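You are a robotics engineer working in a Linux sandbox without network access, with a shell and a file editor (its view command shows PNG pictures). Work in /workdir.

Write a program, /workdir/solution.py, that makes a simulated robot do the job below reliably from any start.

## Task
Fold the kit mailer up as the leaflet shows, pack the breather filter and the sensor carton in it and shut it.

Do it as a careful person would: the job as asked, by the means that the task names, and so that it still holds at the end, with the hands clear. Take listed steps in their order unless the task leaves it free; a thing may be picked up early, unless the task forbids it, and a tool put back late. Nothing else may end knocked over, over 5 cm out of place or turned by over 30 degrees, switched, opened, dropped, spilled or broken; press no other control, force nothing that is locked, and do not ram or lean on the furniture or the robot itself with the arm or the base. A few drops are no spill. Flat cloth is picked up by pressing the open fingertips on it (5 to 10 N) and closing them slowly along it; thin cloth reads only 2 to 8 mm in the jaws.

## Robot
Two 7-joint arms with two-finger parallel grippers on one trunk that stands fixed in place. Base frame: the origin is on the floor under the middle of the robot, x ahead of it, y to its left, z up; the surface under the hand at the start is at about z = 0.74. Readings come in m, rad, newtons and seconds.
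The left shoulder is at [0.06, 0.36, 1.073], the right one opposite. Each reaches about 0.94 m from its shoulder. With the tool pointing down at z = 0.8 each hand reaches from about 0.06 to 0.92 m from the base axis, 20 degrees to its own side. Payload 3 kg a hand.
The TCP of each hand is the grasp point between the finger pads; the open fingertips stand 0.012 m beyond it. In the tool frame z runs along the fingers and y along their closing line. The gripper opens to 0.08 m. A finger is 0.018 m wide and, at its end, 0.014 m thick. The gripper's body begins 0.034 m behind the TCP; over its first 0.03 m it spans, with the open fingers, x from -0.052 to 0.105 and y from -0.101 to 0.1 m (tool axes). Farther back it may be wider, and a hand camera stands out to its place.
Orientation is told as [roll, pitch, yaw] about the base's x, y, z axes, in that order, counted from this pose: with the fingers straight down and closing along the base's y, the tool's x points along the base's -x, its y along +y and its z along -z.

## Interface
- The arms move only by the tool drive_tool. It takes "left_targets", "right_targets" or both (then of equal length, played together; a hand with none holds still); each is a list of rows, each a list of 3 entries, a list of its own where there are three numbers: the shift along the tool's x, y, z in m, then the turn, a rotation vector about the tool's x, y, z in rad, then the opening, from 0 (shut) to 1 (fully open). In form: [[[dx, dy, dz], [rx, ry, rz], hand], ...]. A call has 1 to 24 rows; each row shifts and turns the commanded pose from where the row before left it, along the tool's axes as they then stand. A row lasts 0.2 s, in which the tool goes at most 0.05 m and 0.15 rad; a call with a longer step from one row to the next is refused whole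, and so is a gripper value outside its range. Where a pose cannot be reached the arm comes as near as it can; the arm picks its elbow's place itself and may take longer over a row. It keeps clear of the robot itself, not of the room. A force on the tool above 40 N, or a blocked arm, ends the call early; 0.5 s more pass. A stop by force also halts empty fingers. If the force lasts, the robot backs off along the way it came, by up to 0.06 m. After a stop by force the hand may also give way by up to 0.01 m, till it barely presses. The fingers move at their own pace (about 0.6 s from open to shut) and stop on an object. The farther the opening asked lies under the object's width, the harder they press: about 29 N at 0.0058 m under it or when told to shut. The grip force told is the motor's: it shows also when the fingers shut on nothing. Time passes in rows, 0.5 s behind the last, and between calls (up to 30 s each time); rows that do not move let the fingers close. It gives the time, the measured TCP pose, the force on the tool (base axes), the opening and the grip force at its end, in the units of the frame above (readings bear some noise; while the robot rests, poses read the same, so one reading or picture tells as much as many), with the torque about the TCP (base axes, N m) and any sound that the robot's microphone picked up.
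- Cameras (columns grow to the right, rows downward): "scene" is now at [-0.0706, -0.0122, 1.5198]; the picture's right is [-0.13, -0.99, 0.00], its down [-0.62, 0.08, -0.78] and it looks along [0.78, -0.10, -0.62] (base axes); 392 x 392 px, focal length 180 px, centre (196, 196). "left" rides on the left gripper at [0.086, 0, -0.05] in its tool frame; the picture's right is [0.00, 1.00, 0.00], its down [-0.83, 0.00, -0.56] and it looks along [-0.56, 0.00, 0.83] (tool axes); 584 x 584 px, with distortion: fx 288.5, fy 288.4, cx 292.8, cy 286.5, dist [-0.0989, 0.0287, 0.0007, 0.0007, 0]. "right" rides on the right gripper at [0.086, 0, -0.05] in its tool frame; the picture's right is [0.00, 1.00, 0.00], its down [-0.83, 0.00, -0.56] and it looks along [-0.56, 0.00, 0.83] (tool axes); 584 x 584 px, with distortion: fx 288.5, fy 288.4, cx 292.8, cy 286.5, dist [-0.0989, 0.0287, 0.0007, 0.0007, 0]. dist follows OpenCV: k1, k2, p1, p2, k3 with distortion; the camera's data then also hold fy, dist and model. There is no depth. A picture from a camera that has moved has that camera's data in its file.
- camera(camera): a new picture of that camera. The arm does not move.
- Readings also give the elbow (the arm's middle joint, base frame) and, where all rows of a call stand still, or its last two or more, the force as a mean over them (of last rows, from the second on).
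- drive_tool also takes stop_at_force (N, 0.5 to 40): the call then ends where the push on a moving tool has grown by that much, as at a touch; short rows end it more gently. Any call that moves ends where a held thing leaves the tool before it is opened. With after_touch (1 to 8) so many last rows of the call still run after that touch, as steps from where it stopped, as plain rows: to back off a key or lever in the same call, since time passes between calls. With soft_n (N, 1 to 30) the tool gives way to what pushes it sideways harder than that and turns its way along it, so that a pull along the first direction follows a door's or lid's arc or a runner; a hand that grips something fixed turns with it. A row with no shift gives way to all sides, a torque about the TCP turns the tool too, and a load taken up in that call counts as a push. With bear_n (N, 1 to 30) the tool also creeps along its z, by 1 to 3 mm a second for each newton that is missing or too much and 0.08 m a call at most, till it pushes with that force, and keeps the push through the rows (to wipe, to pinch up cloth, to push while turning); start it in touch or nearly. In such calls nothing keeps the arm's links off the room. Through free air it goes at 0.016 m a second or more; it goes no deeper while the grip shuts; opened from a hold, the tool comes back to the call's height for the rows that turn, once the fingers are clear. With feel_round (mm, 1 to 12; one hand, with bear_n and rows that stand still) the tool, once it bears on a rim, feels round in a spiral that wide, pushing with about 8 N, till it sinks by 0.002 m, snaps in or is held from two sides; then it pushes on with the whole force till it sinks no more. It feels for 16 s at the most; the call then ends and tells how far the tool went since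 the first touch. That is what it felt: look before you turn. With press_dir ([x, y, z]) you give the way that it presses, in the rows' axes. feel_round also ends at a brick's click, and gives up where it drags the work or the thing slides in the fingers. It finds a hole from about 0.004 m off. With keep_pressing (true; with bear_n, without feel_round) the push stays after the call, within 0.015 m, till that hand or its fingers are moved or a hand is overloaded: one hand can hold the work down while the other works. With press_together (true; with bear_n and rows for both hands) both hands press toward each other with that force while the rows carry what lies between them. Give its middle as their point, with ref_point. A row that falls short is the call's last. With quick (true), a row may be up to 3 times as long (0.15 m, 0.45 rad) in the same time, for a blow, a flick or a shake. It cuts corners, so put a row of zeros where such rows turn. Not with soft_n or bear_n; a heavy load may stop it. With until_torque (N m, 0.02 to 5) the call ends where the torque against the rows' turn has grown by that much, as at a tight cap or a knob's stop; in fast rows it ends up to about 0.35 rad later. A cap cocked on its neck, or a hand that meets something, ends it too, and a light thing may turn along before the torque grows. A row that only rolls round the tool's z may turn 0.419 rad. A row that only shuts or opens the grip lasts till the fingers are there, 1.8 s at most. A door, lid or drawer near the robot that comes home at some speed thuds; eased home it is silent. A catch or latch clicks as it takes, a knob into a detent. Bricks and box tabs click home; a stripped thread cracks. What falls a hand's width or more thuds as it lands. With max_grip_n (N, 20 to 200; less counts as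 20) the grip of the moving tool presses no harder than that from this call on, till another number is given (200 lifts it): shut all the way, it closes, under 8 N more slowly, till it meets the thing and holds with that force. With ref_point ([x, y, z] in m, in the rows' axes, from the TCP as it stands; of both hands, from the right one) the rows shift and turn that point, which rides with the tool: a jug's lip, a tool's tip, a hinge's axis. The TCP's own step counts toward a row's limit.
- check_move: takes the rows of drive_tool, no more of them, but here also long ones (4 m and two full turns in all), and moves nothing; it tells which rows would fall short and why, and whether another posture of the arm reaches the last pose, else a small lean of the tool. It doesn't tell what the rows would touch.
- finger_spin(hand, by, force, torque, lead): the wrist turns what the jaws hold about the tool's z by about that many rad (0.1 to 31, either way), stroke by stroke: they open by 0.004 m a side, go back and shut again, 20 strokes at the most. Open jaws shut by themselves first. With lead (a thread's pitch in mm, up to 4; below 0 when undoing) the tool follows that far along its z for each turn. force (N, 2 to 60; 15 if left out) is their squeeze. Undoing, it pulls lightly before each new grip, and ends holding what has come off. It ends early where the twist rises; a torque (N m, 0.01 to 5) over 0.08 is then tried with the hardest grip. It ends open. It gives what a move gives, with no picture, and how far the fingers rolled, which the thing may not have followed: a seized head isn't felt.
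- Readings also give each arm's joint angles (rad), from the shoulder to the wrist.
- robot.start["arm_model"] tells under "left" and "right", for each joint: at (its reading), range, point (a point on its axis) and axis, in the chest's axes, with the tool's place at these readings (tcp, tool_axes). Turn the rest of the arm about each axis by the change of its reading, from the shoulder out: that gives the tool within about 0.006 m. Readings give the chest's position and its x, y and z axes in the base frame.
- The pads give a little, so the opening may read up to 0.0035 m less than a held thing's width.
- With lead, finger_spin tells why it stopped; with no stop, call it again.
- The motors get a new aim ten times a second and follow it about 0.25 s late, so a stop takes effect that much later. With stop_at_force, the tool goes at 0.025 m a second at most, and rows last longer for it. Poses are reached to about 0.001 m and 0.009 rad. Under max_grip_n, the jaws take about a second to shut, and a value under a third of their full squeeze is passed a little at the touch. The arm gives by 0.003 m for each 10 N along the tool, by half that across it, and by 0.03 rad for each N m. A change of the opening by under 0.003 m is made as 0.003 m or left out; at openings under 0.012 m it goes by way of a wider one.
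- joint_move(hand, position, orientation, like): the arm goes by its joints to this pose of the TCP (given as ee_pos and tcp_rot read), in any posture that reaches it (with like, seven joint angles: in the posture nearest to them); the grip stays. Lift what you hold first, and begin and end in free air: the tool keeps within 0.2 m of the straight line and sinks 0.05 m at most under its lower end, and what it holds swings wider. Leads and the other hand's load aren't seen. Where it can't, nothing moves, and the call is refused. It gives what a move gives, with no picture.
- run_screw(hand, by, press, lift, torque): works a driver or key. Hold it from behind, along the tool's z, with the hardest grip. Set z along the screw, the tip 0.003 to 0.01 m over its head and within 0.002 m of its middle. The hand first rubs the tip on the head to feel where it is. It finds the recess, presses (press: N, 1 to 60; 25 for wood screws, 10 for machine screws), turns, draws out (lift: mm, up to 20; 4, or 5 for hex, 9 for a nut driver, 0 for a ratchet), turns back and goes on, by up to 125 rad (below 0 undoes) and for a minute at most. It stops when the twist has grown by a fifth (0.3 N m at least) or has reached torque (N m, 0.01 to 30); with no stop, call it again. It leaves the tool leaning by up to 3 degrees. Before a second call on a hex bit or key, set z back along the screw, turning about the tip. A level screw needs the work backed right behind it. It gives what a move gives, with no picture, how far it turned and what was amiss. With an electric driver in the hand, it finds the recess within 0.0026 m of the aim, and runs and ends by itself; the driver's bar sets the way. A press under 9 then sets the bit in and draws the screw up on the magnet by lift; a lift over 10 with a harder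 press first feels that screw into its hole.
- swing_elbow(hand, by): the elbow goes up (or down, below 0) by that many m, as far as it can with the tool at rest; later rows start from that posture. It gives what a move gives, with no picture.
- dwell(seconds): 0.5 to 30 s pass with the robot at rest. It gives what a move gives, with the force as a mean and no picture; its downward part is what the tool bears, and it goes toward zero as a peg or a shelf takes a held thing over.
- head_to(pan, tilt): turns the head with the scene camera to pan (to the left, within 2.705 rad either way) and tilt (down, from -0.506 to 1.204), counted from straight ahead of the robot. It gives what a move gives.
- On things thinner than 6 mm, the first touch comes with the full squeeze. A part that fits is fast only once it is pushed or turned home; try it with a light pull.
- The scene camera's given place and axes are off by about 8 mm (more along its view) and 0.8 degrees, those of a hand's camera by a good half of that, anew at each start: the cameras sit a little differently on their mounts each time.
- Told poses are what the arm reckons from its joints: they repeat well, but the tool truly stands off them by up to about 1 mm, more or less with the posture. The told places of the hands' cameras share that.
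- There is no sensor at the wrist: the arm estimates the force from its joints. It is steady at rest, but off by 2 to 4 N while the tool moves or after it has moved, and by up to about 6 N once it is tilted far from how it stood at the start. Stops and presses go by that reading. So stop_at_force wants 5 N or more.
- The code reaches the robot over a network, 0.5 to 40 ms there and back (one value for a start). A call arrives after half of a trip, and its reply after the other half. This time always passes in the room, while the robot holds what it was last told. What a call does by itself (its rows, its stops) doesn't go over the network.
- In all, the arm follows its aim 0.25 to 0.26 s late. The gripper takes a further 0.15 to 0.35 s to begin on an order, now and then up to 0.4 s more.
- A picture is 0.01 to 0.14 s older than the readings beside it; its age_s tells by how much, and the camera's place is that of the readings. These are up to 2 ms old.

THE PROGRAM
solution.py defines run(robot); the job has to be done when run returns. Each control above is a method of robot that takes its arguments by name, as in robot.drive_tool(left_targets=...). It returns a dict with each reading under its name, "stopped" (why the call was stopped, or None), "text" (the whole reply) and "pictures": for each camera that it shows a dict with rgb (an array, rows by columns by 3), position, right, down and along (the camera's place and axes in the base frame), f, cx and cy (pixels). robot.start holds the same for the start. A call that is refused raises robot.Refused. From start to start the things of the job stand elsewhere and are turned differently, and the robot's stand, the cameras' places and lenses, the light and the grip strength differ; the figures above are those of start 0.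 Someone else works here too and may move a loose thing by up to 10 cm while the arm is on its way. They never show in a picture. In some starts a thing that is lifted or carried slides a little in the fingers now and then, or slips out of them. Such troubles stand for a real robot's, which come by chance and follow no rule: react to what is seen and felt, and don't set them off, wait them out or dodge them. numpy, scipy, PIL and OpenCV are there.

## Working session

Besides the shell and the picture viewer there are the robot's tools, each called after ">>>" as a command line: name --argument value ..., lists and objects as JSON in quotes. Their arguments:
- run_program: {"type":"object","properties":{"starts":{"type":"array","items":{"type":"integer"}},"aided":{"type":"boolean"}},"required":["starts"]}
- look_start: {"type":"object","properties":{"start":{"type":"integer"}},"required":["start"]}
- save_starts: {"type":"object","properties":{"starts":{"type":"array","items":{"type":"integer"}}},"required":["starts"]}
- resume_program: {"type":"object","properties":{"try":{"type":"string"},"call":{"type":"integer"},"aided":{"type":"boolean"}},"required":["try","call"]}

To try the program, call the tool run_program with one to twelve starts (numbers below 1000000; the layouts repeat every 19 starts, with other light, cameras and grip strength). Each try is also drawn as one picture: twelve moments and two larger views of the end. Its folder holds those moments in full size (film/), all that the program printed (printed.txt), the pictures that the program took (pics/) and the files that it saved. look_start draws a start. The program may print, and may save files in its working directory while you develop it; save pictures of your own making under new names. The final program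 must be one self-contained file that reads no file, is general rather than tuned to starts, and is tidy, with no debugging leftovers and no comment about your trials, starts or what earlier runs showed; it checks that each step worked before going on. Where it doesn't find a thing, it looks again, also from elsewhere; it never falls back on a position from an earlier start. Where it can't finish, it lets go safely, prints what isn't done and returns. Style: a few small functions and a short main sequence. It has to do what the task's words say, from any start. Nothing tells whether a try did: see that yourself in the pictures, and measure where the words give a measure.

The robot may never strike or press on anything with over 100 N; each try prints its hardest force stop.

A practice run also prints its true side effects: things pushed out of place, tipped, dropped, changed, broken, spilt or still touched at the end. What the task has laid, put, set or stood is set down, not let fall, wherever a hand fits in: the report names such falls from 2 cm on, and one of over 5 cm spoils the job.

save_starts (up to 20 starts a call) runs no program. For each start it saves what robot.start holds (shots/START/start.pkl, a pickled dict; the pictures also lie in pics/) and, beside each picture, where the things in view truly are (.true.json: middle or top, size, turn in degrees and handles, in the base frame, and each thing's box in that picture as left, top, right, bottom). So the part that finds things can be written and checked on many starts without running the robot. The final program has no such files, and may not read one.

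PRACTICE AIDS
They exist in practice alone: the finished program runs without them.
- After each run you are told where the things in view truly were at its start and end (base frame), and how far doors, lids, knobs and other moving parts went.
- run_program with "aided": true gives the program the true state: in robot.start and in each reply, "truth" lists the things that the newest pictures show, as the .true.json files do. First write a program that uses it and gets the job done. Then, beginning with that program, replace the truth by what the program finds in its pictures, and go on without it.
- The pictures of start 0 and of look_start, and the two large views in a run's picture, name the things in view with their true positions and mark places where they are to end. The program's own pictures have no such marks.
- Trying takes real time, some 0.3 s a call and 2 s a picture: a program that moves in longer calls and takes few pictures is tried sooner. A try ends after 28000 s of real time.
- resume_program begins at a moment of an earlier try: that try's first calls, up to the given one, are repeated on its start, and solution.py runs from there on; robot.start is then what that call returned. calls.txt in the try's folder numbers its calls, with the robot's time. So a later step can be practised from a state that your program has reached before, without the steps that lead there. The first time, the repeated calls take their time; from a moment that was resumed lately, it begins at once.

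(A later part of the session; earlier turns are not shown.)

```bash
cd /workdir; cat src/d_job.py src/f_main.py dev/hook.py
```

```text
# ---------------------------------------------------------------- looking

BASE = V(0, 0, 0)


class Job:
    """The arms and all that has been seen."""

    def __init__(self, robot):
        self.arms = Arms(robot)
        self.mailer = Mailer()
        self.items = {}
        self.edge = None
        self.holder = None

    def view(self, camera):
        return View(camera, self.arms.call('camera', camera=camera)['pictures'][camera])

    def views_from(self, poses):
        """Bring these hands to rest at their poses and take their pictures."""
        self.arms.move_both({hand: [there, there] for hand, there in poses.items()})
        return [self.view(hand) for hand in poses]

    def look(self, *creases):
        """Measure the mailer's place and these creases with the free hands; later poses count from that place."""
        mailer, arms = self.mailer, self.arms
        hands = [hand for hand in HANDS if hand != self.holder]
        for x in (30, -40, 100):
            arms.place = V(*mailer.place()[:2], np.clip(mailer['turn'], -20, 20))
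            views = self.views_from({h: pose((x, 190 * SIDE[h], 380), ACROSS[h], 80) for h in hands}) + [self.view('scene')]
            for span in (90, 30):
                for key in creases:
                    mailer.scan(views, key, span)
                for key in PLACE:
                    mailer.scan(views, key, span / 3 if key == 'turn' else span)
            if mailer.fit(views, {'x': 15, 'y': 15, 'turn': 5, **dict.fromkeys(creases, 8)}) > 60:
                arms.place = mailer.place()
                return views
        raise Failed('the mailer cannot be made out')

    def expect(self, least, **angles):
        """Look at creases that should now stand at these angles, and fail if one stands under `least`."""
        self.mailer.update(angles)
        self.look(*angles)
        for crease in least:
            if self.mailer[crease] < least[crease]:
                raise Failed(f'the {crease} crease stands at {self.mailer[crease]:.0f} degrees')

    def look_at_item(self, name):
        """Find an item from straight above, searching the table if it is not where it was; returns the hand."""
        arms = self.arms
        arms.place = BASE
        spots = [(x, y) for y in (250, -250, 450, -450) for x in (650, 400)]
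        if name in self.items:
            spots = [self.items[name][:2]] + sorted(spots, key=lambda spot: np.linalg.norm(spot - self.items[name][:2]))
        for _ in range(10):
            if not spots:
                break
            x, y = spots.pop(0)
            hand = 'left' if y > 0 else 'right'
            if abs(arms.pose(OTHER[hand])[0][1] - y) < 300:
                arms.home(OTHER[hand])
            point = within_reach(hand, V(x, y - 86 * SIDE[hand], 290))
            view, = self.views_from({hand: pose(point, ACROSS[hand], 80)})
            seen = find_items(self.mailer, view).get(name)
            if seen is not None:
                self.items[name] = seen
                if np.linalg.norm(seen[:2] - (x, y)) < 35:
                    return hand
                spots.insert(0, seen[:2])
        raise Failed(f'the {name} cannot be found')


def from_shoulder(hand, point):
    return V(point[0] - 60, point[1] - 360 * SIDE[hand], 0)


def within_reach(hand, point):
    way = from_shoulder(hand, point)
    return point - way * max(0, 1 - 700 / np.linalg.norm(way))


def survey(job):
    """Find the blank, the table's edge and the items, and true up the cameras on the blank's outline."""
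    arms, mailer = job.arms, job.mailer
    for pan, tilt in ((0, 0.85), (0.25, 0.7), (-0.25, 0.7), (0, 1.0)):
        arms.home(*HANDS)
        arms.call('head_to', pan=pan, tilt=tilt)
        scene = job.view('scene')
        mailer.clear()
        if not find_blank(mailer, scene):
            continue
        x, y, _ = to_base(mailer.place(), (60, 0, 0))
        views = job.views_from({h: pose((x - 80, y + 160 * SIDE[h], 350), DOWN) for h in HANDS})
        views += job.views_from({h: pose((x + 20, y + 230 * SIDE[h], 350), ACROSS[h]) for h in HANDS})
        spreads = {'x': 20, 'y': 20, 'turn': 5}
        mailer.fit(views + [scene], spreads, (24, 12))
        for camera in HANDS + ('scene',):
            spreads.update({(camera, k): 6 if k < 3 else 0.6 for k in range(6)})
            spreads[camera, 'blur'] = 1
        mailer.fit(views + [scene], spreads)
        if all(Mailer(mailer).fit([view], {'x': 0.1}, (3,)) > 60 for view in views + [scene]):
            job.edge = near_edge(mailer, views[2:])
            for view in views:
                job.items.update(find_items(mailer, view))
            return
    raise Failed('the blank cannot be made out')


# ---------------------------------------------------------------- carrying the items

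GRIP_HEIGHT = 17.5


def holds(arms, hand, width):
    return arms.reading[hand + '_gripper_force'] > 3 and abs(arms.width(hand) - width) < 5


def pick_up(job, name, hand):
    """Grip an item lightly by its sides; returns the hand's axes that will hold it square to the robot."""
    arms, s = job.arms, SIDE[hand]
    x, y, turn, width = job.items[name]
    level = rot('z', s * ((s * turn + 130) % 180 - 130))
    way = from_shoulder(hand, (x, y))
    lean = rot('y', -np.clip((np.linalg.norm(way) - 720) / 5, 0, 18) * np.sign(way @ level[:, 0]))
    axes = level @ lean @ DOWN
    view, = job.views_from({hand: pose((x, y, 95), axes, 80)})
    seen = find_items(job.mailer, view).get(name)
    if seen is None or np.linalg.norm(seen[:2] - (x, y)) > 20:
        raise Failed(f'the {name} has been moved')
    on_floor = (np.abs(from_base(job.mailer.place(), (x, y, 0))[:2]) < (CREASE_X, WALL_Y)).all()
    if not arms.attempt(hand, pose((x, y, GRIP_HEIGHT + CARD * on_floor), axes, width + 26), 10, stop_at_force=10):
        raise Failed(f'the fingers met something at the {name}')
    arms.grip(hand, width - 3, max_grip_n=20)
    if not holds(arms, hand, width):
        raise Failed(f'the fingers missed the {name}')
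    return lean @ DOWN


def set_down(job, name, hand, way, down):
    """Carry the held item along the way, lower it to its pose and let go of it."""
    arms, width = job.arms, job.items[name][3]
    arrived = arms.attempt(hand, way + [shifted(down, 9 * UP)], 25) and arms.attempt(hand, down, 1.5)
    job.items[name][:2] = arms.measured(hand)[0][:2]
    held = holds(arms, hand, width)
    if held and not arrived:
        arms.attempt(hand, shifted(arms.pose(hand), (GRIP_HEIGHT - arms.height(hand)) * UP), 5, stop_at_force=6)
    arms.grip(hand, width + 14, max_grip_n=200)
    arms.nudge(hand, (120 - arms.height(hand)) * UP, 30)
    if not (arrived and held):
        raise Failed(f'the {name} did not get to its place')


def stand_aside(job, name):
    """Stand an item out of the way of the blank and the hands, carrying it low."""
    hand = job.look_at_item(name)
    axes = pick_up(job, name, hand)
    spot = V(590, 430 * SIDE[hand])
    if any(np.linalg.norm(seen[:2] - spot) < 130 for other, seen in job.items.items() if other != name):
        spot = V(460, 480 * SIDE[hand])
    down = pose((*spot, GRIP_HEIGHT), axes)
    set_down(job, name, hand, [shifted(job.arms.pose(hand), 14 * UP), shifted(down, 14 * UP)], down)
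    job.arms.nudge(hand, 150 * UP, 40)


def pack(job, name):
    """Set an item on the mailer's floor, the filter to the left and the carton to the right."""
    arms, mailer = job.arms, job.mailer
    hand = job.look_at_item(name)
    axes = pick_up(job, name, hand)
    arms.place = mailer.place()
    start, y = arms.pose(hand), {'filter': 44, 'carton': -42}[name]
    way = [shifted(start, 75 * UP)]
    if abs(start[0][1]) > 290:
        beside = pose((-10, 290 * SIDE[hand], GRIP_HEIGHT + 14), axes)
        way = [shifted(start, 14 * UP), beside, pose((-10, 200 * SIDE[hand], 98), axes)]
    way += [pose((-10, y, 98), axes), pose((0, y, 88), axes)]
    set_down(job, name, hand, way, pose((0, y, GRIP_HEIGHT + CARD), axes))
    arms.move(hand, pose((-40, 290 * SIDE[hand], 150), DOWN))
    for view in job.look('lid'):
        seen = find_items(mailer, view).get(name) if view.camera == hand else None
        if seen is not None and np.linalg.norm(from_base(mailer.place(), (*seen[:2], TABLE)) - (0, y, 0)) < 20:
            return
    raise Failed(f'the {name} is not seen in the mailer')


# ---------------------------------------------------------------- the job

STEPS = (
    ('find the blank', survey),
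    ('stand the carton aside', stand_aside, 'carton'),
    ('stand the filter aside', stand_aside, 'filter'),
    ('raise the front wall', raise_front),
    ('lay the blank square', lay_square),
    ('raise the back wall', raise_back),
    ('fold the left ears', fold_ears, 'left'),
    ('fold the right ears', fold_ears, 'right'),
    ('lock the right side wall', lock_side, 'right'),
    ('lock the left side wall', lock_side, 'left'),
    ('let go of the tray', put_down),
    ('pack the carton', pack, 'carton'),
    ('pack the filter', pack, 'filter'),
    ('fold the left wing', fold_wing, 'left'),
    ('fold the right wing', fold_wing, 'right'),
    ('fold the flap', crease_flap),
    ('shut the lid', shut_lid),
)


def withdraw(job):
    """Let go of everything and take both hands out of the way."""
    arms = job.arms
    job.holder = None
    for hand in HANDS:
        arms.settle(hand)
        if arms.reading[hand + '_gripper_force'] > 3:
            arms.grip(hand, min(80, arms.width(hand) + 20), max_grip_n=200)
        if arms.height(hand) < 270:
            start = arms.pose(hand)
            back = shifted(start, -70 * start[1][:, 2])
            arms.attempt(hand, [back, shifted(back, (0, 30 * SIDE[hand], max(0, 280 - back[0][2])))], 25)
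    arms.home(*HANDS)


def perform(job, name, step, *arguments):
    """Do a step, starting it afresh when it fails; tells whether it is done."""
    for attempt in range(4):
        try:
            if attempt and job.edge:
                job.look(*(crease for crease in PANELS if crease in job.mailer))
            step(job, *arguments)
            return True
        except (Failed, job.arms.robot.Refused) as trouble:
            print(f'{name}: {trouble}')
            withdraw(job)
    return False


def run(robot):
    job = Job(robot)
    for number, step in enumerate(STEPS):
        if not perform(job, *step):
            print('Not done:', ', '.join(name for name, *_ in STEPS[number:]))
            return
    withdraw(job)
    print('The mailer is folded, packed and shut.')


# ================================================================ dev hook
import pickle, base64, inspect, time
np.set_printoptions(suppress=True, precision=1)
def log(*a):
    with open('log.txt', 'a') as f: print(*a, file=f)
NAMES = {'front wall': 'front', 'back wall': 'back', 'lid': 'lid', 'tuck flap': 'flap'}
for _h in HANDS:
    NAMES.update({f'{_h} front ear': f'{_h} front ear', f'{_h} back ear': f'{_h} back ear', f'{_h} outer wall': f'{_h} outer', f'{_h} wall top': f'{_h} top', f'{_h} inner wall': f'{_h} inner', f'{_h} lid wing': f'{_h} wing'})
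ab = lambda n: ''.join(w[0] for w in n.split()) if ' ' in n else n
class D: n = 0; A = {}; shown = {}; place = None; items = {}; pics = []; step = ''; told = V(0, 0, 0)
def digest(reply):
    T = reply.get('truth') or []
    if isinstance(T, dict): T = T['things']
    T = {t['name']: t for t in T}
    D.A.update({NAMES[n[11:]]: t['now'] for n, t in T.items() if 'now' in t and n[11:] in NAMES})
    for k, n in (('filter', 'breather filter'), ('carton', 'sensor carton')):
        if n in T: D.items[k] = V(*(V(*T[n]['centre']) * 1e3 - TABLE * UP), T[n]['yaw'], T[n]['tilt'])
    if 'kit mailer' in T:
        m = T['kit mailer']; th = m['yaw'] + 90; L = [((0, 0), m['centre'][:2])]
        for n, t in T.items():
            k = {'left outer wall': (0, 108.2), 'right outer wall': (0, -108.2), 'back wall': (66.4, 0), 'front wall': (-66.4, 0)}.get(n[11:])
            if k: L.append((k, t['pivot'][:2]))
        A = np.array([a for a, _ in L], float); W = np.array([w for _, w in L]) * 1e3
        if len(L) > 2:
            a = A - A.mean(0); w = W - W.mean(0); th = bearing((a * w).sum(), (a[:, 0] * w[:, 1] - a[:, 1] * w[:, 0]).sum())
        D.place = V(*(W.mean(0) - rot('z', th)[:2, :2] @ A.mean(0)), th); D.tilt = m['tilt']
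def dplace(a, b):
    d = a - b; d[2] = (d[2] + 180) % 360 - 180; return d
def caller():
    for f in inspect.stack()[2:]:
        if f.function not in ('move', 'move_both', 'drive', 'call', 'attempt', 'nudge', 'grip', 'pinch', 'wait', '_call', '_drive', '_chunked', '<listcomp>', '<dictcomp>', 'note'): return f'{f.function}:{f.lineno}'
_call0 = Arms.call
def _call(self, control, **kw):
    r = _call0(self, control, **kw); D.n += 1; digest(r)
    notes = [l for l in r['text'].split('\n') if re.match('heard|stopped|.* hand out of', l)]
    if notes: log(f'  {D.n} !', caller(), *[n[:150] for n in notes])
    if control == 'camera': D.pics.append((kw['camera'], r['pictures'][kw['camera']]))
    return r
Arms.call = _call
def _samples(poly):
    c = np.array(poly, np.float32); lo, hi = c.min(0), c.max(0)
    pts = [(x, y) for x in np.arange(lo[0], hi[0], 10) for y in np.arange(lo[1], hi[1], 10) if cv2.pointPolygonTest(c, (float(x), float(y)), False) >= 0]
    for a, d in zip(c, np.roll(c, -1, 0)): pts += list(np.linspace(a, d, 2 + int(np.linalg.norm(d - a) / 5)))
    return np.c_[np.array(pts), np.full(len(pts), 1.5)]
SAMPLES = {n: _samples(v[3]) for n, v in PANELS.items()}
BOXES = {'body': ((0, 0, -73), (22, 102, 39)), 'link': ((0, 0, -160), (36, 36, 60)), 'cam': ((90, 0, -68), (17, 13, 17))}
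_drive0 = Arms.drive
def _drive(self, paths, step, turn, **o):
    before = dict(self.aim); near = {}
    if D.place is not None and step > 14:
        names = list(SAMPLES); cloud = np.vstack([to_base(D.place, folded(n, SAMPLES[n], D.A)) for n in names]); owner = np.repeat(names, [len(SAMPLES[n]) for n in names])
        for h, path in paths.items():
            p0, R0, g = before[h]
            for p, R, g1 in path:
                g = g if g1 is None else g1
                rv = Rotation.from_matrix(R0.T @ R).as_rotvec(); m = 1 + int(max(np.linalg.norm(p - p0) / 20, np.linalg.norm(rv) / .15))
                for f in np.arange(1, m + 1) / m:
                    q = (cloud - p0 - f * (p - p0)) @ (R0 @ Rotation.from_rotvec(rv * f).as_matrix())
                    for part, (c, e) in BOXES.items():
                        d = np.abs(q - c) - e; d = np.linalg.norm(np.maximum(d, 0), axis=1) + np.minimum(d.max(1), 0) - 1.5; i = d.argmin()
                        key = f'{h[0]}.{part}/{ab(owner[i])}'
                        if d[i] < near.get(key, 0): near[key] = d[i]
                p0, R0 = p, R
    out = _drive0(self, paths, step, turn, **o)
    ch = [f'{ab(n)}={a:.0f}' for n, a in D.A.items() if abs(a - D.shown.get(n, 0)) > 2.5]
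    D.shown.update({n: a for n, a in D.A.items() if abs(a - D.shown.get(n, 0)) > 2.5})
    if D.place is not None and np.abs(dplace(D.place, D.told)).max() > 2:
        D.told = D.place; ch.append(f'@{D.place}' + (f' t{D.tilt}' if D.tilt > 1 else ''))
    F = [f'{h[0]}{from_base(self.place, self.measured(h)[0] + TIP * self.measured(h)[1][:, 2]).round()} F{self.force(h).round()}' for h in paths]
    if ch or near or VERBOSE(D.step) or any(np.linalg.norm(self.force(h)) > 32 for h in paths):
        log(f'  {D.n}', caller(), *ch, *F, *[f'NEAR {k} {d:.0f}' for k, d in near.items()])
    return out
def _chunked(self, paths, step, turn, **o):
    n = len(next(iter(paths.values())))
    if not (CHUNK and caller().split(':')[0] in CHUNK and n > 3): return _drive(self, paths, step, turn, **o)
    for k in range(0, n, 2):
        out = _drive(self, {h: p[k:k + 2] for h, p in paths.items()}, step, turn, **o)
        if out is not None: return out + k
Arms.drive = _chunked
_look0 = Job.look
def _look(self, *creases):
    t = time.process_time(); before = dict(self.mailer)
    try: return _look0(self, *creases)
    finally:
        m = self.mailer
        log(f'  {D.n} LOOK', m.place(), 'err', dplace(m.place(), D.place) if D.place is not None else '', *[f"{ab(c)}={m[c]:.0f}({D.A.get(c, np.nan):.0f})" for c in creases], f'n={D.inliers} {time.process_time() - t:.0f}s')
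        pickle.dump(dict(before=before, after=dict(m), creases=creases, pics=D.pics[-3 + bool(self.holder):], A=dict(D.A), place=D.place, items=dict(D.items)), open(f'look{D.n:03d}.pkl', 'wb'))
Job.look = _look
_fit0 = Mailer.fit
def _fit(self, *a, **k):
    D.inliers = _fit0(self, *a, **k); return D.inliers
Mailer.fit = _fit
_items0 = find_items
def find_items(mailer, view):
    r = _items0(mailer, view)
    log(f'  {D.n} items', *[f'{k} {v} ' + (f'err{v[:2] - D.items[k][:2]} {(v[2] - D.items[k][3] + 90) % 180 - 90:.0f} z{D.items[k][2]:.0f}' if k in D.items else '') for k, v in r.items()])
    pickle.dump(dict(mailer=dict(mailer), pic=[p for p in D.pics[-6:] if np.allclose(V(*p[1]['position']) * 1e3, view.position)][-1], items=dict(D.items)), open(f'item{D.n:03d}_{view.camera}_{int(view.position[0])}.pkl', 'wb'))
    return r
_withdraw0 = withdraw
def withdraw(job):
    log(f'  {D.n} WITHDRAW')
    if not RETRY and D.step != 'end':
        job.view('scene'); raise SystemExit
    _withdraw0(job)
def print(*a, file=None, _p=print):
    if file is None: log('PRINT', *a)
    _p(*a, file=file)
def run(robot):
    job = Job(robot); first = 0; digest(robot.start)
    if STATE:
        S = pickle.loads(base64.b64decode(STATE)); first = S['first']; D.n = S['n']; D.A = {**S['A'], **D.A}; D.shown = dict(D.A)
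        job.mailer.update(S['mailer']); job.items, job.edge, job.holder = S['items'], S['edge'], S['holder']; job.arms.aim, job.arms.place = S['aim'], S['place']
    try:
        for number in range(first, len(STEPS)):
            D.step = STEPS[number][0]
            log(f'== {number} {D.step} call {D.n} t={job.arms.reading["clock"]:.0f}', *([f'edge {job.edge} err', dplace(job.mailer.place(), D.place) if D.place is not None else job.mailer.place()] if number == 1 else []))
            pickle.dump(dict(first=number, n=D.n, A=D.A, mailer=dict(job.mailer), items=job.items, edge=job.edge, holder=job.holder, aim=job.arms.aim, place=job.arms.place), open(f'state{number}.pkl', 'wb'))
            if number == LAST: return
            if not perform(job, *STEPS[number]): log('GAVE UP'); return
        D.step = 'end'; withdraw(job); job.view('scene')
        log('DONE', job.arms.reading['clock'], {ab(k): round(v) for k, v in D.A.items()}, D.items)
    except SystemExit: pass
```

```bash
cd /workdir; cat src/e_folding.py
```

```text
# ---------------------------------------------------------------- the front and back walls

def press_on(arms, hand, point, axes, force, sideways=0):
    """Bring the open fingertips down on flat card till they bear on it with that force."""
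    on_card = CARD - min((axes @ V(x, y, 0))[2] for x in (-9, 9) for y in (-54, 54))
    arms.move(hand, [pose((*point, 90), axes, 80), pose((*point, on_card + 18), axes)])
    arms.move(hand, pose((*point, on_card + 3), axes), 5)
    free = arms.force(hand)
    arms.move(hand, pose((*point, on_card - 1.5), axes), 0.5)
    for _ in range(3):
        arms.nudge(hand, np.clip((arms.force(hand) - free - V(sideways, 0, force)) * 0.34, -5, 5), 3)


def far_edge(crease, way, radius, axes):
    """Poses for the side of the shut fingertips at a panel's far edge: `gap` off it, and `depth` below it."""
    def at(angle, gap, depth):
        point = arc(crease, way, radius(angle), angle) + gap * V(*way, 0) - (depth + CARD / 2) * UP
        return pose(point, axes, 0, (*(-np.round(way @ axes[:2, :2]) * (9, FINGER)), TIP))

    return at


def prise_up(arms, hand, edge, top, push):
    """Press the fingertip against the edge of flat card, just over the table, and swing it up by that edge."""
    arms.move(hand, [edge(0, 7, -height) for height in (80, 15, 3.5)])
    before = arms.height(hand)
    arms.move(hand, edge(0, 7, 1.2), 0.4)
    hover = 3.5 - (before - arms.height(hand)) + 0.7
    arms.move(hand, [edge(0, 7, -hover), edge(0, -push, -hover)], 1.2)
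    arms.move(hand, edge(0, -push, -4.5), 1.5)
    arms.move(hand, [edge(angle, -push, 1.5) for angle in np.linspace(0, top, 21)[2:]])


def against(point, normal, axes):
    """The shut fingertips against the face of card whose middle plane has this point and this normal."""
    return pose(point + normal * (CARD / 2 + np.abs(normal @ axes[:, :2]) @ (9, FINGER)), axes, 0)


def facing(mailer):
    """The hand that suits the front wall as the blank is turned, and the half of the wall that it takes."""
    hand = 'right' if mailer['turn'] > 0 else 'left'
    return hand, SIDE[hand] if cos(mailer['turn']) > 0 else -SIDE[hand]


def raise_front(job):
    """Stand the front wall up, bending it far over so that it stays up."""
    def on_face(angle):
        radius, lean = blend(angle, (56, 90), (60, 48), (5, 22))
        point = arc(crease, (-1, 0), radius, angle) - CARD / 2 * V(sin(angle), 0, cos(angle))
        return pose(point, rot('x', -lean * s) @ upright, 0, (0, s * FINGER, TIP))

    arms = job.arms
    job.look('front')
    hand, s = facing(job.mailer)
    other, crease = OTHER[hand], (-CREASE_X, 40 * s)
    upright, leaning = rot('z', -90 * s) @ DOWN, rot('z', -30 * s) @ rot('y', 35) @ DOWN
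    arms.home(other, hand)
    arms.move_both({hand: pose((-150, 110 * s, 200), upright, 0), other: pose((50, -70 * s, 150), leaning, 80)})
    press_on(arms, other, (26, -8 * s), leaning, 24, 4)
    prise_up(arms, hand, far_edge(crease, (-1, 0), lambda angle: LID_X - CREASE_X, on_face(0)[1]), 56, 7)
    arms.move(hand, [on_face(a) for a in (*range(70, 151, 5), 153, 156)], 5)
    arms.wait(2)
    arms.move(hand, [on_face(a) for a in range(150, 60, -10)], 8)
    arms.nudge(hand, (-20, 40 * s, 90), 30)
    arms.nudge(other, (20, -20 * s, 120), 30)
    arms.home(other, hand)
    job.expect({'front': 65}, front=85)


def pull_back_up(arms, mailer):
    """Prise the lid up a little, take its flap between the jaws and swing the back wall up by it."""
    def scooping(angle, gap=0):
        lean, opening = blend(angle, (12, 34), (18, 25), (60, 24))
        point = arc((LID_X - 3, -20), (1, 0), END_X - LID_X, angle) + (gap, 0, 0)
        return pose(point, rot('y', lean) @ ACROSS['left'], opening, (0, opening / 2, TIP - 16))

    def pinching(back):
        lid, flap = blend(back, (5, 20, 110), (25, 25, 22), (35, 25, -22))
        point = folded('flap', (END_X - 8, -20, CARD / 2), {'back': back, 'lid': lid, 'flap': flap}) - (3, 0, 0)
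        return pose(point, rot('y', 90 - back - lid - flap) @ ACROSS['left'], at=(0, 0, 0))

    rest = mailer['back'] + mailer['lid']
    if rest < 8:
        edge = far_edge((LID_X, -50), (1, 0), lambda angle: END_X - LID_X, rot('y', -4) @ ACROSS['left'])
        prise_up(arms, 'left', edge, 38, 7)
        arms.move('left', [edge(28, -4, 1.5), edge(20, -2, 1.5), edge(18, 14, -20)], 15)
        rest = 10
    arms.move('left', [shifted(scooping(rest, 12), 50 * UP), scooping(rest, 12)], 15)
    arms.move('left', [scooping(a, -2) for a in np.linspace(rest, 34, 14)], 5)
    arms.pinch('left')
    arms.move('left', [pinching(a) for a in (*range(10, 111, 5), *range(100, 59, -10))], 20)
    arms.grip('left', 30)
    arms.nudge('left', 60 * UP, 30)


def raise_back(job):
    """Stand the back wall up with the lid on it, bending it far over so that it stays up."""
    def on_face(angle, reach):
        axes = rot('y', np.interp(angle, (45, 100), (12, 30))) @ DOWN
        return against(arc((CREASE_X, -20), (1, 0), reach, angle), V(sin(angle), 0, -cos(angle)), axes)

    arms, mailer, leaning = job.arms, job.mailer, rot('x', 15) @ ACROSS['right']
    arms.home(*HANDS)
    arms.move_both({'left': pose((250, 40, 280), ACROSS['left'], 0), 'right': pose((0, -192, 150), leaning, 80)})
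    press_on(arms, 'right', (0, -192), leaning, 24)
    if mailer['back'] < 40:
        pull_back_up(arms, mailer)
    arms.move('left', [on_face(65, 300), on_face(47, 275), on_face(43, 222)])
    arms.move('left', [on_face(a, 215) for a in range(50, 121, 5)], 22)
    arms.move('left', [on_face(120, 180), on_face(121, 150), on_face(122, 120), on_face(124, 90), on_face(126, 64)], 20)
    arms.move('left', [on_face(a, 49) for a in range(130, 151, 5)], 5)
    arms.move('left', on_face(166, 49), 1)
    arms.wait(2)
    arms.move('left', [on_face(a, 52) for a in (145, 135, 125)], 10)
    arms.move('left', [on_face(122, 120), *(on_face(a, 235) for a in range(120, 74, -10)), on_face(72, 300)], 30)
    arms.home('left')
    arms.nudge('right', 110 * UP)
    arms.home('right')
    mailer.update({f'{hand} {end} ear': -10 for hand in HANDS for end in ('front', 'back')})
    job.expect({'back': 75}, back=90, lid=16, front=80, flap=0)


# ---------------------------------------------------------------- holding the mailer

def take_hold(job, hand, way, grip):
    """Pinch upright card and bear down on it; then the other hand lets go."""
    arms = job.arms
    arms.move(hand, way)
    arms.move(hand, (*grip[:2], 20), 3)
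    arms.pinch(hand)
    arms.nudge(hand, -7 * UP, 1.5)
    if job.holder:
        let_go(job)
    job.holder = hand


def aside(arms, hand):
    """The hand's pose moved up and out to its own side, not too near its shoulder."""
    point, axes, opening = arms.pose(hand)
    x, y, z = to_base(arms.place, point)
    return from_base(arms.place, (max(x + 20, 430), y + 130 * SIDE[hand], z + 40)), axes, opening


def let_go(job):
    arms, hand = job.arms, job.holder
    arms.nudge(hand, 7 * UP, 2)
    arms.grip(hand, 34)
    job.holder = None
    arms.nudge(hand, 60 * UP)
    arms.move(hand, aside(arms, hand))


def pinch_front(job, hand, s):
    """Hold the mailer by that half of its front wall."""
    if job.holder != hand:
        axes = rot('x', -15 * s) @ rot('z', -90 * s) @ DOWN
        way = [pose(point, axes, 60) for point in ((-76, 230 * s, 150), (-76, 60 * s, 100), (-76, 60 * s, 43))]
        take_hold(job, hand, way, pose((-CREASE_X, 60 * s, 43), axes))
        job.mailer['front'] = 90


def slide_to(job, goal):
    """Slide the held mailer to that place."""
    arms, hand, start = job.arms, job.holder, job.mailer.place()
    arms.nudge(hand, 9 * UP, 2)
    point, axes, _ = arms.pose(hand)
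    arms.move(hand, [(from_base(start, to_base(place, point)), rot('z', place[2] - start[2]) @ axes, None)
                     for place in np.linspace(start, goal, 7)], 14, 3.5)
    job.mailer.update(zip(PLACE, goal))
    arms.place = goal
    arms.nudge(hand, -9 * UP, 1.5)


def lay_square(job):
    """Bring the blank square to the robot, and so near that the lid's far edge is in reach."""
    x = np.clip(430, job.edge + 76, job.edge + 105)
    goal = V(x, np.interp(x, (350, 446), (20, 90)), 0)
    pinch_front(job, *facing(job.mailer))
    slide_to(job, goal)
    put_down(job)
    if (np.abs(job.mailer.place() - goal) > (12, 25, 6)).any():
        raise Failed('the blank did not get to its place')


def hold_front(job, hand):
    """Hold the mailer by its front wall, and bring it to where both hands work well."""
    if job.holder != hand:
        pinch_front(job, hand, SIDE[hand])
        goal = V(min(520, job.edge + 255), 15, 0)
        if (np.abs(job.mailer.place() - goal) > (20, 20, 5)).any():
            slide_to(job, goal)
        job.look('back', 'lid')


def hold_flap(job, hand):
    """Hold the mailer by the flap of its upright lid."""
    s = SIDE[hand]
    axes = rot('x', -18 * s) @ ACROSS[hand]
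    if job.holder != hand:
        point = folded('flap', (FLAP_X + 22, 60 * s, CARD / 2), job.mailer)
        way = [pose(point + by, axes, 70) for by in ((-30, 170 * s, 70), (0, 25 * s, 70), (0, 0, 0))]
        job.mailer.update(lid=90 - job.mailer['back'], flap=0)
        take_hold(job, hand, way, pose(folded('flap', (FLAP_X + 22, 60 * s, CARD / 2), job.mailer), axes))


# ---------------------------------------------------------------- ears and wings

SWING_ANGLES = (-10, 25, 45, 65, 90, 130, 160)
EAR_RADIUS, EAR_HEIGHT = (48, 48, 46, 44, 44, 44, 44), (22, 26, 26, 26, 29, 34, 34)
SWINGS = {  # at those angles: the crease's x and y; the fingertips' radius and height; the hand's turn and leans
    'front ear': ([-CREASE_X] * 7, [EAR_Y] * 7, EAR_RADIUS, EAR_HEIGHT, [90] * 7, [15] * 7, [0] * 7),
    'back ear': ([CREASE_X] * 7, [EAR_Y] * 7, EAR_RADIUS, EAR_HEIGHT,
                 (0, 0, 45, 90, 90, 90, 90), (30, 30, 30, 20, 15, 8, 8), (0, 0, 12, 22, 22, 15, 15)),
    'wing': ([68.5] * 7, [WING_Y] * 7, [40] * 7, [150] * 7,
             (0, 0, 30, 70, 90, 90, 90), (20, 20, 20, 20, 15, 10, 10), (0, 0, 5, 15, 20, 15, 15)),
}


def pushing(hand, part, angle):
    """The shut fingertips on the outer face of an upright ear or wing that stands at this angle."""
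    s = SIDE[hand]
    x, y, radius, height, turn, outward, backward = blend(angle, SWING_ANGLES, *SWINGS[part])
    along, normal = V(-np.sign(x) * sin(angle), s * cos(angle), 0), V(np.sign(x) * cos(angle), s * sin(angle), 0)
    axes = rot('x', -s * outward) @ rot('y', -backward) @ rot('z', s * turn) @ ACROSS[hand]
    return against(V(x, s * y, height) + radius * along, normal, axes)


def stand_by(arms, hand, axes):
    arms.move(hand, pose((-30, 270 * SIDE[hand], 140), axes, 0))


def fold_ears(job, hand):
    """Swing this side's ears in, bending them far over so that they stay square."""
    arms = job.arms
    hold_front(job, OTHER[hand])
    for part in ('front ear', 'back ear'):
        if job.mailer[f'{hand} {part}'] < 70:
            start = shifted(pushing(hand, part, -30), (25 if part == 'back ear' else -8, 0, 0))
            stand_by(arms, hand, start[1])
            arms.move(hand, [shifted(start, (0, 50 * SIDE[hand], 75)), start])
            arms.move(hand, [pushing(hand, part, a) for a in np.arange(-30, 167, 7)], 9)
            arms.wait(1)
            arms.move(hand, [pushing(hand, part, a) for a in np.linspace(166, 70, 6)], 15)
            arms.nudge(hand, 50 * UP)
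    stand_by(arms, hand, DOWN)
    ears = [f'{hand} front ear', f'{hand} back ear']
    job.expect(dict.fromkeys(ears, 70), back=80, lid=job.mailer['lid'], **dict.fromkeys(ears, 90))


def fold_wing(job, hand):
    """Swing a wing of the lid in, bending it far over so that it stays square."""
    arms, s, wing = job.arms, SIDE[hand], f'{hand} wing'
    hold_flap(job, OTHER[hand])
    start = pushing(hand, 'wing', -25)
    arms.move(hand, [shifted(start, (-40, 130 * s, 30)), shifted(start, (0, 60 * s, 20)), start])
    arms.move(hand, [pushing(hand, 'wing', a) for a in np.arange(-17, 173, 7)], 9)
    arms.wait(1)
    for a in (150, 130, 110, 100, 90, 80, 70, 100, 80):
        arms.move(hand, pushing(hand, 'wing', a), 8)
    arms.nudge(hand, (-20, 120 * s, 40), 40)
    job.mailer[wing] = 89


# ---------------------------------------------------------------- the side walls

def right_back_wall(job, hand):
    """Pinch a folded back ear and rock the back wall upright by it."""
    def at(angle, lean, opening, lift=0):
        point = arc((CREASE_X, EAR_Y * SIDE[hand]), (1, 0), 30, angle) + 45 * V(-sin(angle), 0, cos(angle))
        return pose(point + lift * UP, rot('y', lean) @ DOWN, opening)

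    arms, now = job.arms, job.mailer['back']
    arms.move(hand, [pose((-10, 150 * SIDE[hand], 110), DOWN, 44), pose((0, EAR_Y * SIDE[hand], 80), DOWN),
                     at(now, -6, 44, 10), at(now, -6, 44)])
    arms.pinch(hand)
    arms.move(hand, [at((now + 90) / 2, 0, 0), at(90, 0, 0, -3)], 4)
    arms.move(hand, at(90, 24, 0, -3), 4, 3)
    arms.wait(1)
    arms.move(hand, at(90, 0, 0, -3), 4, 3)
    arms.grip(hand, 30)
    arms.nudge(hand, 70 * UP)
    stand_by(arms, hand, DOWN)


def roll_side(arms, hand, x):
    """Swing a side wall up by its edge and roll its inner wall over the ears."""
    def radius(angle):
        return 132.8 - np.interp(angle, (0, 22, 47, 75, 100), (0, 1.2, 3, 5, 6.5))

    def on_inner(outer, top, inner, lean, opening):
        angles = {f'{hand} outer': outer, f'{hand} top': top, f'{hand} inner': inner}
        point = folded(f'{hand} inner', (x, 222.2 * s, 0), angles)
        return pose(point, rot('x', -lean * s) @ DOWN, opening, (0, -s * (opening / 2 + FINGER), TIP))

    def inner_pad(y, height, opening):
        return pose((x, s * y, height), DOWN, opening, (0, -s * opening / 2, TIP))

    s = SIDE[hand]
    crease = (x, s * WALL_Y)
    prise_up(arms, hand, far_edge(crease, (0, s), radius, rot('y', -3) @ DOWN), 50, 6.5)
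    arms.wait(1)
    arms.nudge(hand, (0, 75 * s, 0), 30)
    edge = far_edge(crease, (0, s), radius, rot('x', -18 * s) @ DOWN)
    arms.move(hand, [edge(25, 40, 0), raised_to(3, edge(8, 20, 12))])
    arms.move(hand, [raised_to(3, edge(a, -7, np.interp(a, (8, 80), (12, 15)))) for a in range(8, 81, 4)], 10)
    arms.move(hand, [on_inner(78, 17, 15, 10, 0), on_inner(86, 19, 17, 0, 0)], 8)
    arms.move(hand, on_inner(86, 19, 17, 0, 56), 5)
    arms.move(hand, [on_inner(91, a, a, 0, 56) for a in (24, 30, 35, 40, 44.5)], 8)
    arms.move(hand, [inner_pad(68, 55, 56), inner_pad(66, 30, 56)], 6)
    arms.move(hand, [inner_pad(111 - opening, 26, opening) for opening in (48, 40, 32, 24, 16)], 1.5)


def seat_tabs(arms, hand, x, clicks):
    """Squeeze the rolled wall, rock it and press on its top till both tabs have clicked."""
    def at(height, opening, lean=0):
        return pose((x, 104.7 * SIDE[hand], height + 9), rot('y', lean) @ DOWN, opening, (0, 0, TIP - 9))

    for _ in range(4):
        arms.move(hand, at(26, 0), 3)
        arms.pinch(hand, 3)
        arms.move(hand, at(20, 0), 2)
        if arms.clicks < clicks:
            arms.move(hand, [at(20, 0, lean) for lean in (4, -4, 0)], 2, 2)
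        arms.grip(hand, 26)
        arms.move(hand, at(14, 26), 1)
        if arms.clicks >= clicks:
            arms.move(hand, at(24, 40), 3)
            arms.nudge(hand, 70 * UP)
            return
    raise Failed(f'the {hand} tabs do not click')


def lock_side(job, hand):
    arms, mailer = job.arms, job.mailer
    hold_front(job, OTHER[hand])
    stand_by(arms, hand, DOWN)
    if mailer['back'] < 86:
        right_back_wall(job, hand)
    clicks = arms.clicks + 2
    roll_side(arms, hand, -35)
    seat_tabs(arms, hand, -35, clicks)
    stand_by(arms, hand, DOWN)
    mailer.update({'back': 89, f'{hand} outer': 90, f'{hand} top': 90, f'{hand} inner': 90})
    job.expect({}, lid=-4)


def put_down(job):
    """Let go of the mailer and look at it with both hands."""
    if job.holder:
        let_go(job)
    job.arms.home(*HANDS)
    job.look('lid')


# ---------------------------------------------------------------- the lid

def crease_flap(job):
    """Pinch the flap and bend it forward by turning the hand."""
    def at(lid, flap, press):
        angles = {'back': 90, 'lid': lid, 'flap': flap}
        point = folded('flap', (FLAP_X + 22, 60, CARD / 2), angles) - press * V(-sin(lid), 0, cos(lid))
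        return pose(point, rot('y', -lid - flap) @ rot('x', -18) @ ACROSS['left'])

    arms = job.arms
    hold_flap(job, 'left')
    arms.move('left', [at(-20 * part, 82 * part, 7 - 3 * part) for part in np.linspace(0, 1, 11)], 10, 4.5)
    arms.wait(1)
    arms.move('left', [at(*stop) for stop in ((-15, 68, 3), (-10, 54, 2), (-6, 42, 0))], 10, 4.5)
    arms.grip('left', 30)
    job.holder = None
    arms.nudge('left', -50 * arms.pose('left')[1][:, 2], 25)
    arms.move('left', pose((-40, 230, 280), ACROSS['left']))
    job.expect({'flap': 25, 'left wing': 84, 'right wing': 84}, lid=-6, flap=42, **{'left wing': 89, 'right wing': 89})


def straddling(lid, flap, on_flap, on_lid, gap=0):
    """One fingertip on the flap and one on the lid, each that far from the crease between them."""
    angles = {'back': 90, 'lid': lid, 'flap': flap}
    front, rear = folded('flap', (FLAP_X + on_flap, 0, 0), angles), folded('lid', (FLAP_X - on_lid, 0, -gap), angles)
    lean = bearing(rear[0] - front[0], front[2] - rear[2])
    return pose((front + rear) / 2, rot('y', lean) @ ACROSS['left'], np.linalg.norm(rear - front))


def shut_lid(job):
    """Fold the flap under, swing the lid down with it, let the flap in behind the front wall and press home."""
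    def on_flap_tip(flap):
        point = folded('flap', (END_X, 0, 0), {'back': 90, 'lid': lid, 'flap': flap})
        return pose(point, rot('y', -lid) @ ACROSS['left'], 54, (0, -37, TIP))

    def on_lid(angle, lean, opening, lift=0):
        point = folded('lid', (FLAP_X - 58, 0, 0), {'back': 90, 'lid': angle}) + lift * UP
        return pose(point, rot('y', lean) @ ACROSS['left'], opening, (0, opening / 2, TIP))

    arms, mailer = job.arms, job.mailer
    lid, flap = mailer['back'] + mailer['lid'] - 90, mailer['flap']
    arms.move('left', [shifted(on_flap_tip(flap), height * UP) for height in (50, 10)])
    arms.move('left', [on_flap_tip(a) for a in np.linspace(flap, 90, 6)], 4)
    folding = ((100, 46, 12, 3), (110, 45, 22, 1.5), (120, 43, 33), (128, 42, 42))
    arms.move('left', [straddling(lid, *stop) for stop in folding], 4, 4.5)
    arms.move('left', [straddling(a, 128, 42, 42) for a in np.linspace(lid, 68, 17)[1:]], 8, 3.5)
    letting_in = ((69, 120, 36, 45), (71, 112, 29, 49), (73, 104, 21, 54), (74, 92, 12, 58))
    arms.move('left', [straddling(*stop) for stop in letting_in] + [on_lid(74, 10, 72), on_lid(74, 18, 72)], 4, 3.5)
    arms.move('left', [on_lid(78, 14, 60), on_lid(84, 8, 52), on_lid(90, 0, 48)], 3, 3.5)
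    arms.move('left', on_lid(90, 0, 48, -6), 1)
    arms.move('left', on_lid(90, 0, 48, 15), 3)
    arms.nudge('left', 100 * UP)
    mailer['flap'] = 90
    job.expect({'lid': 86}, lid=90)
```

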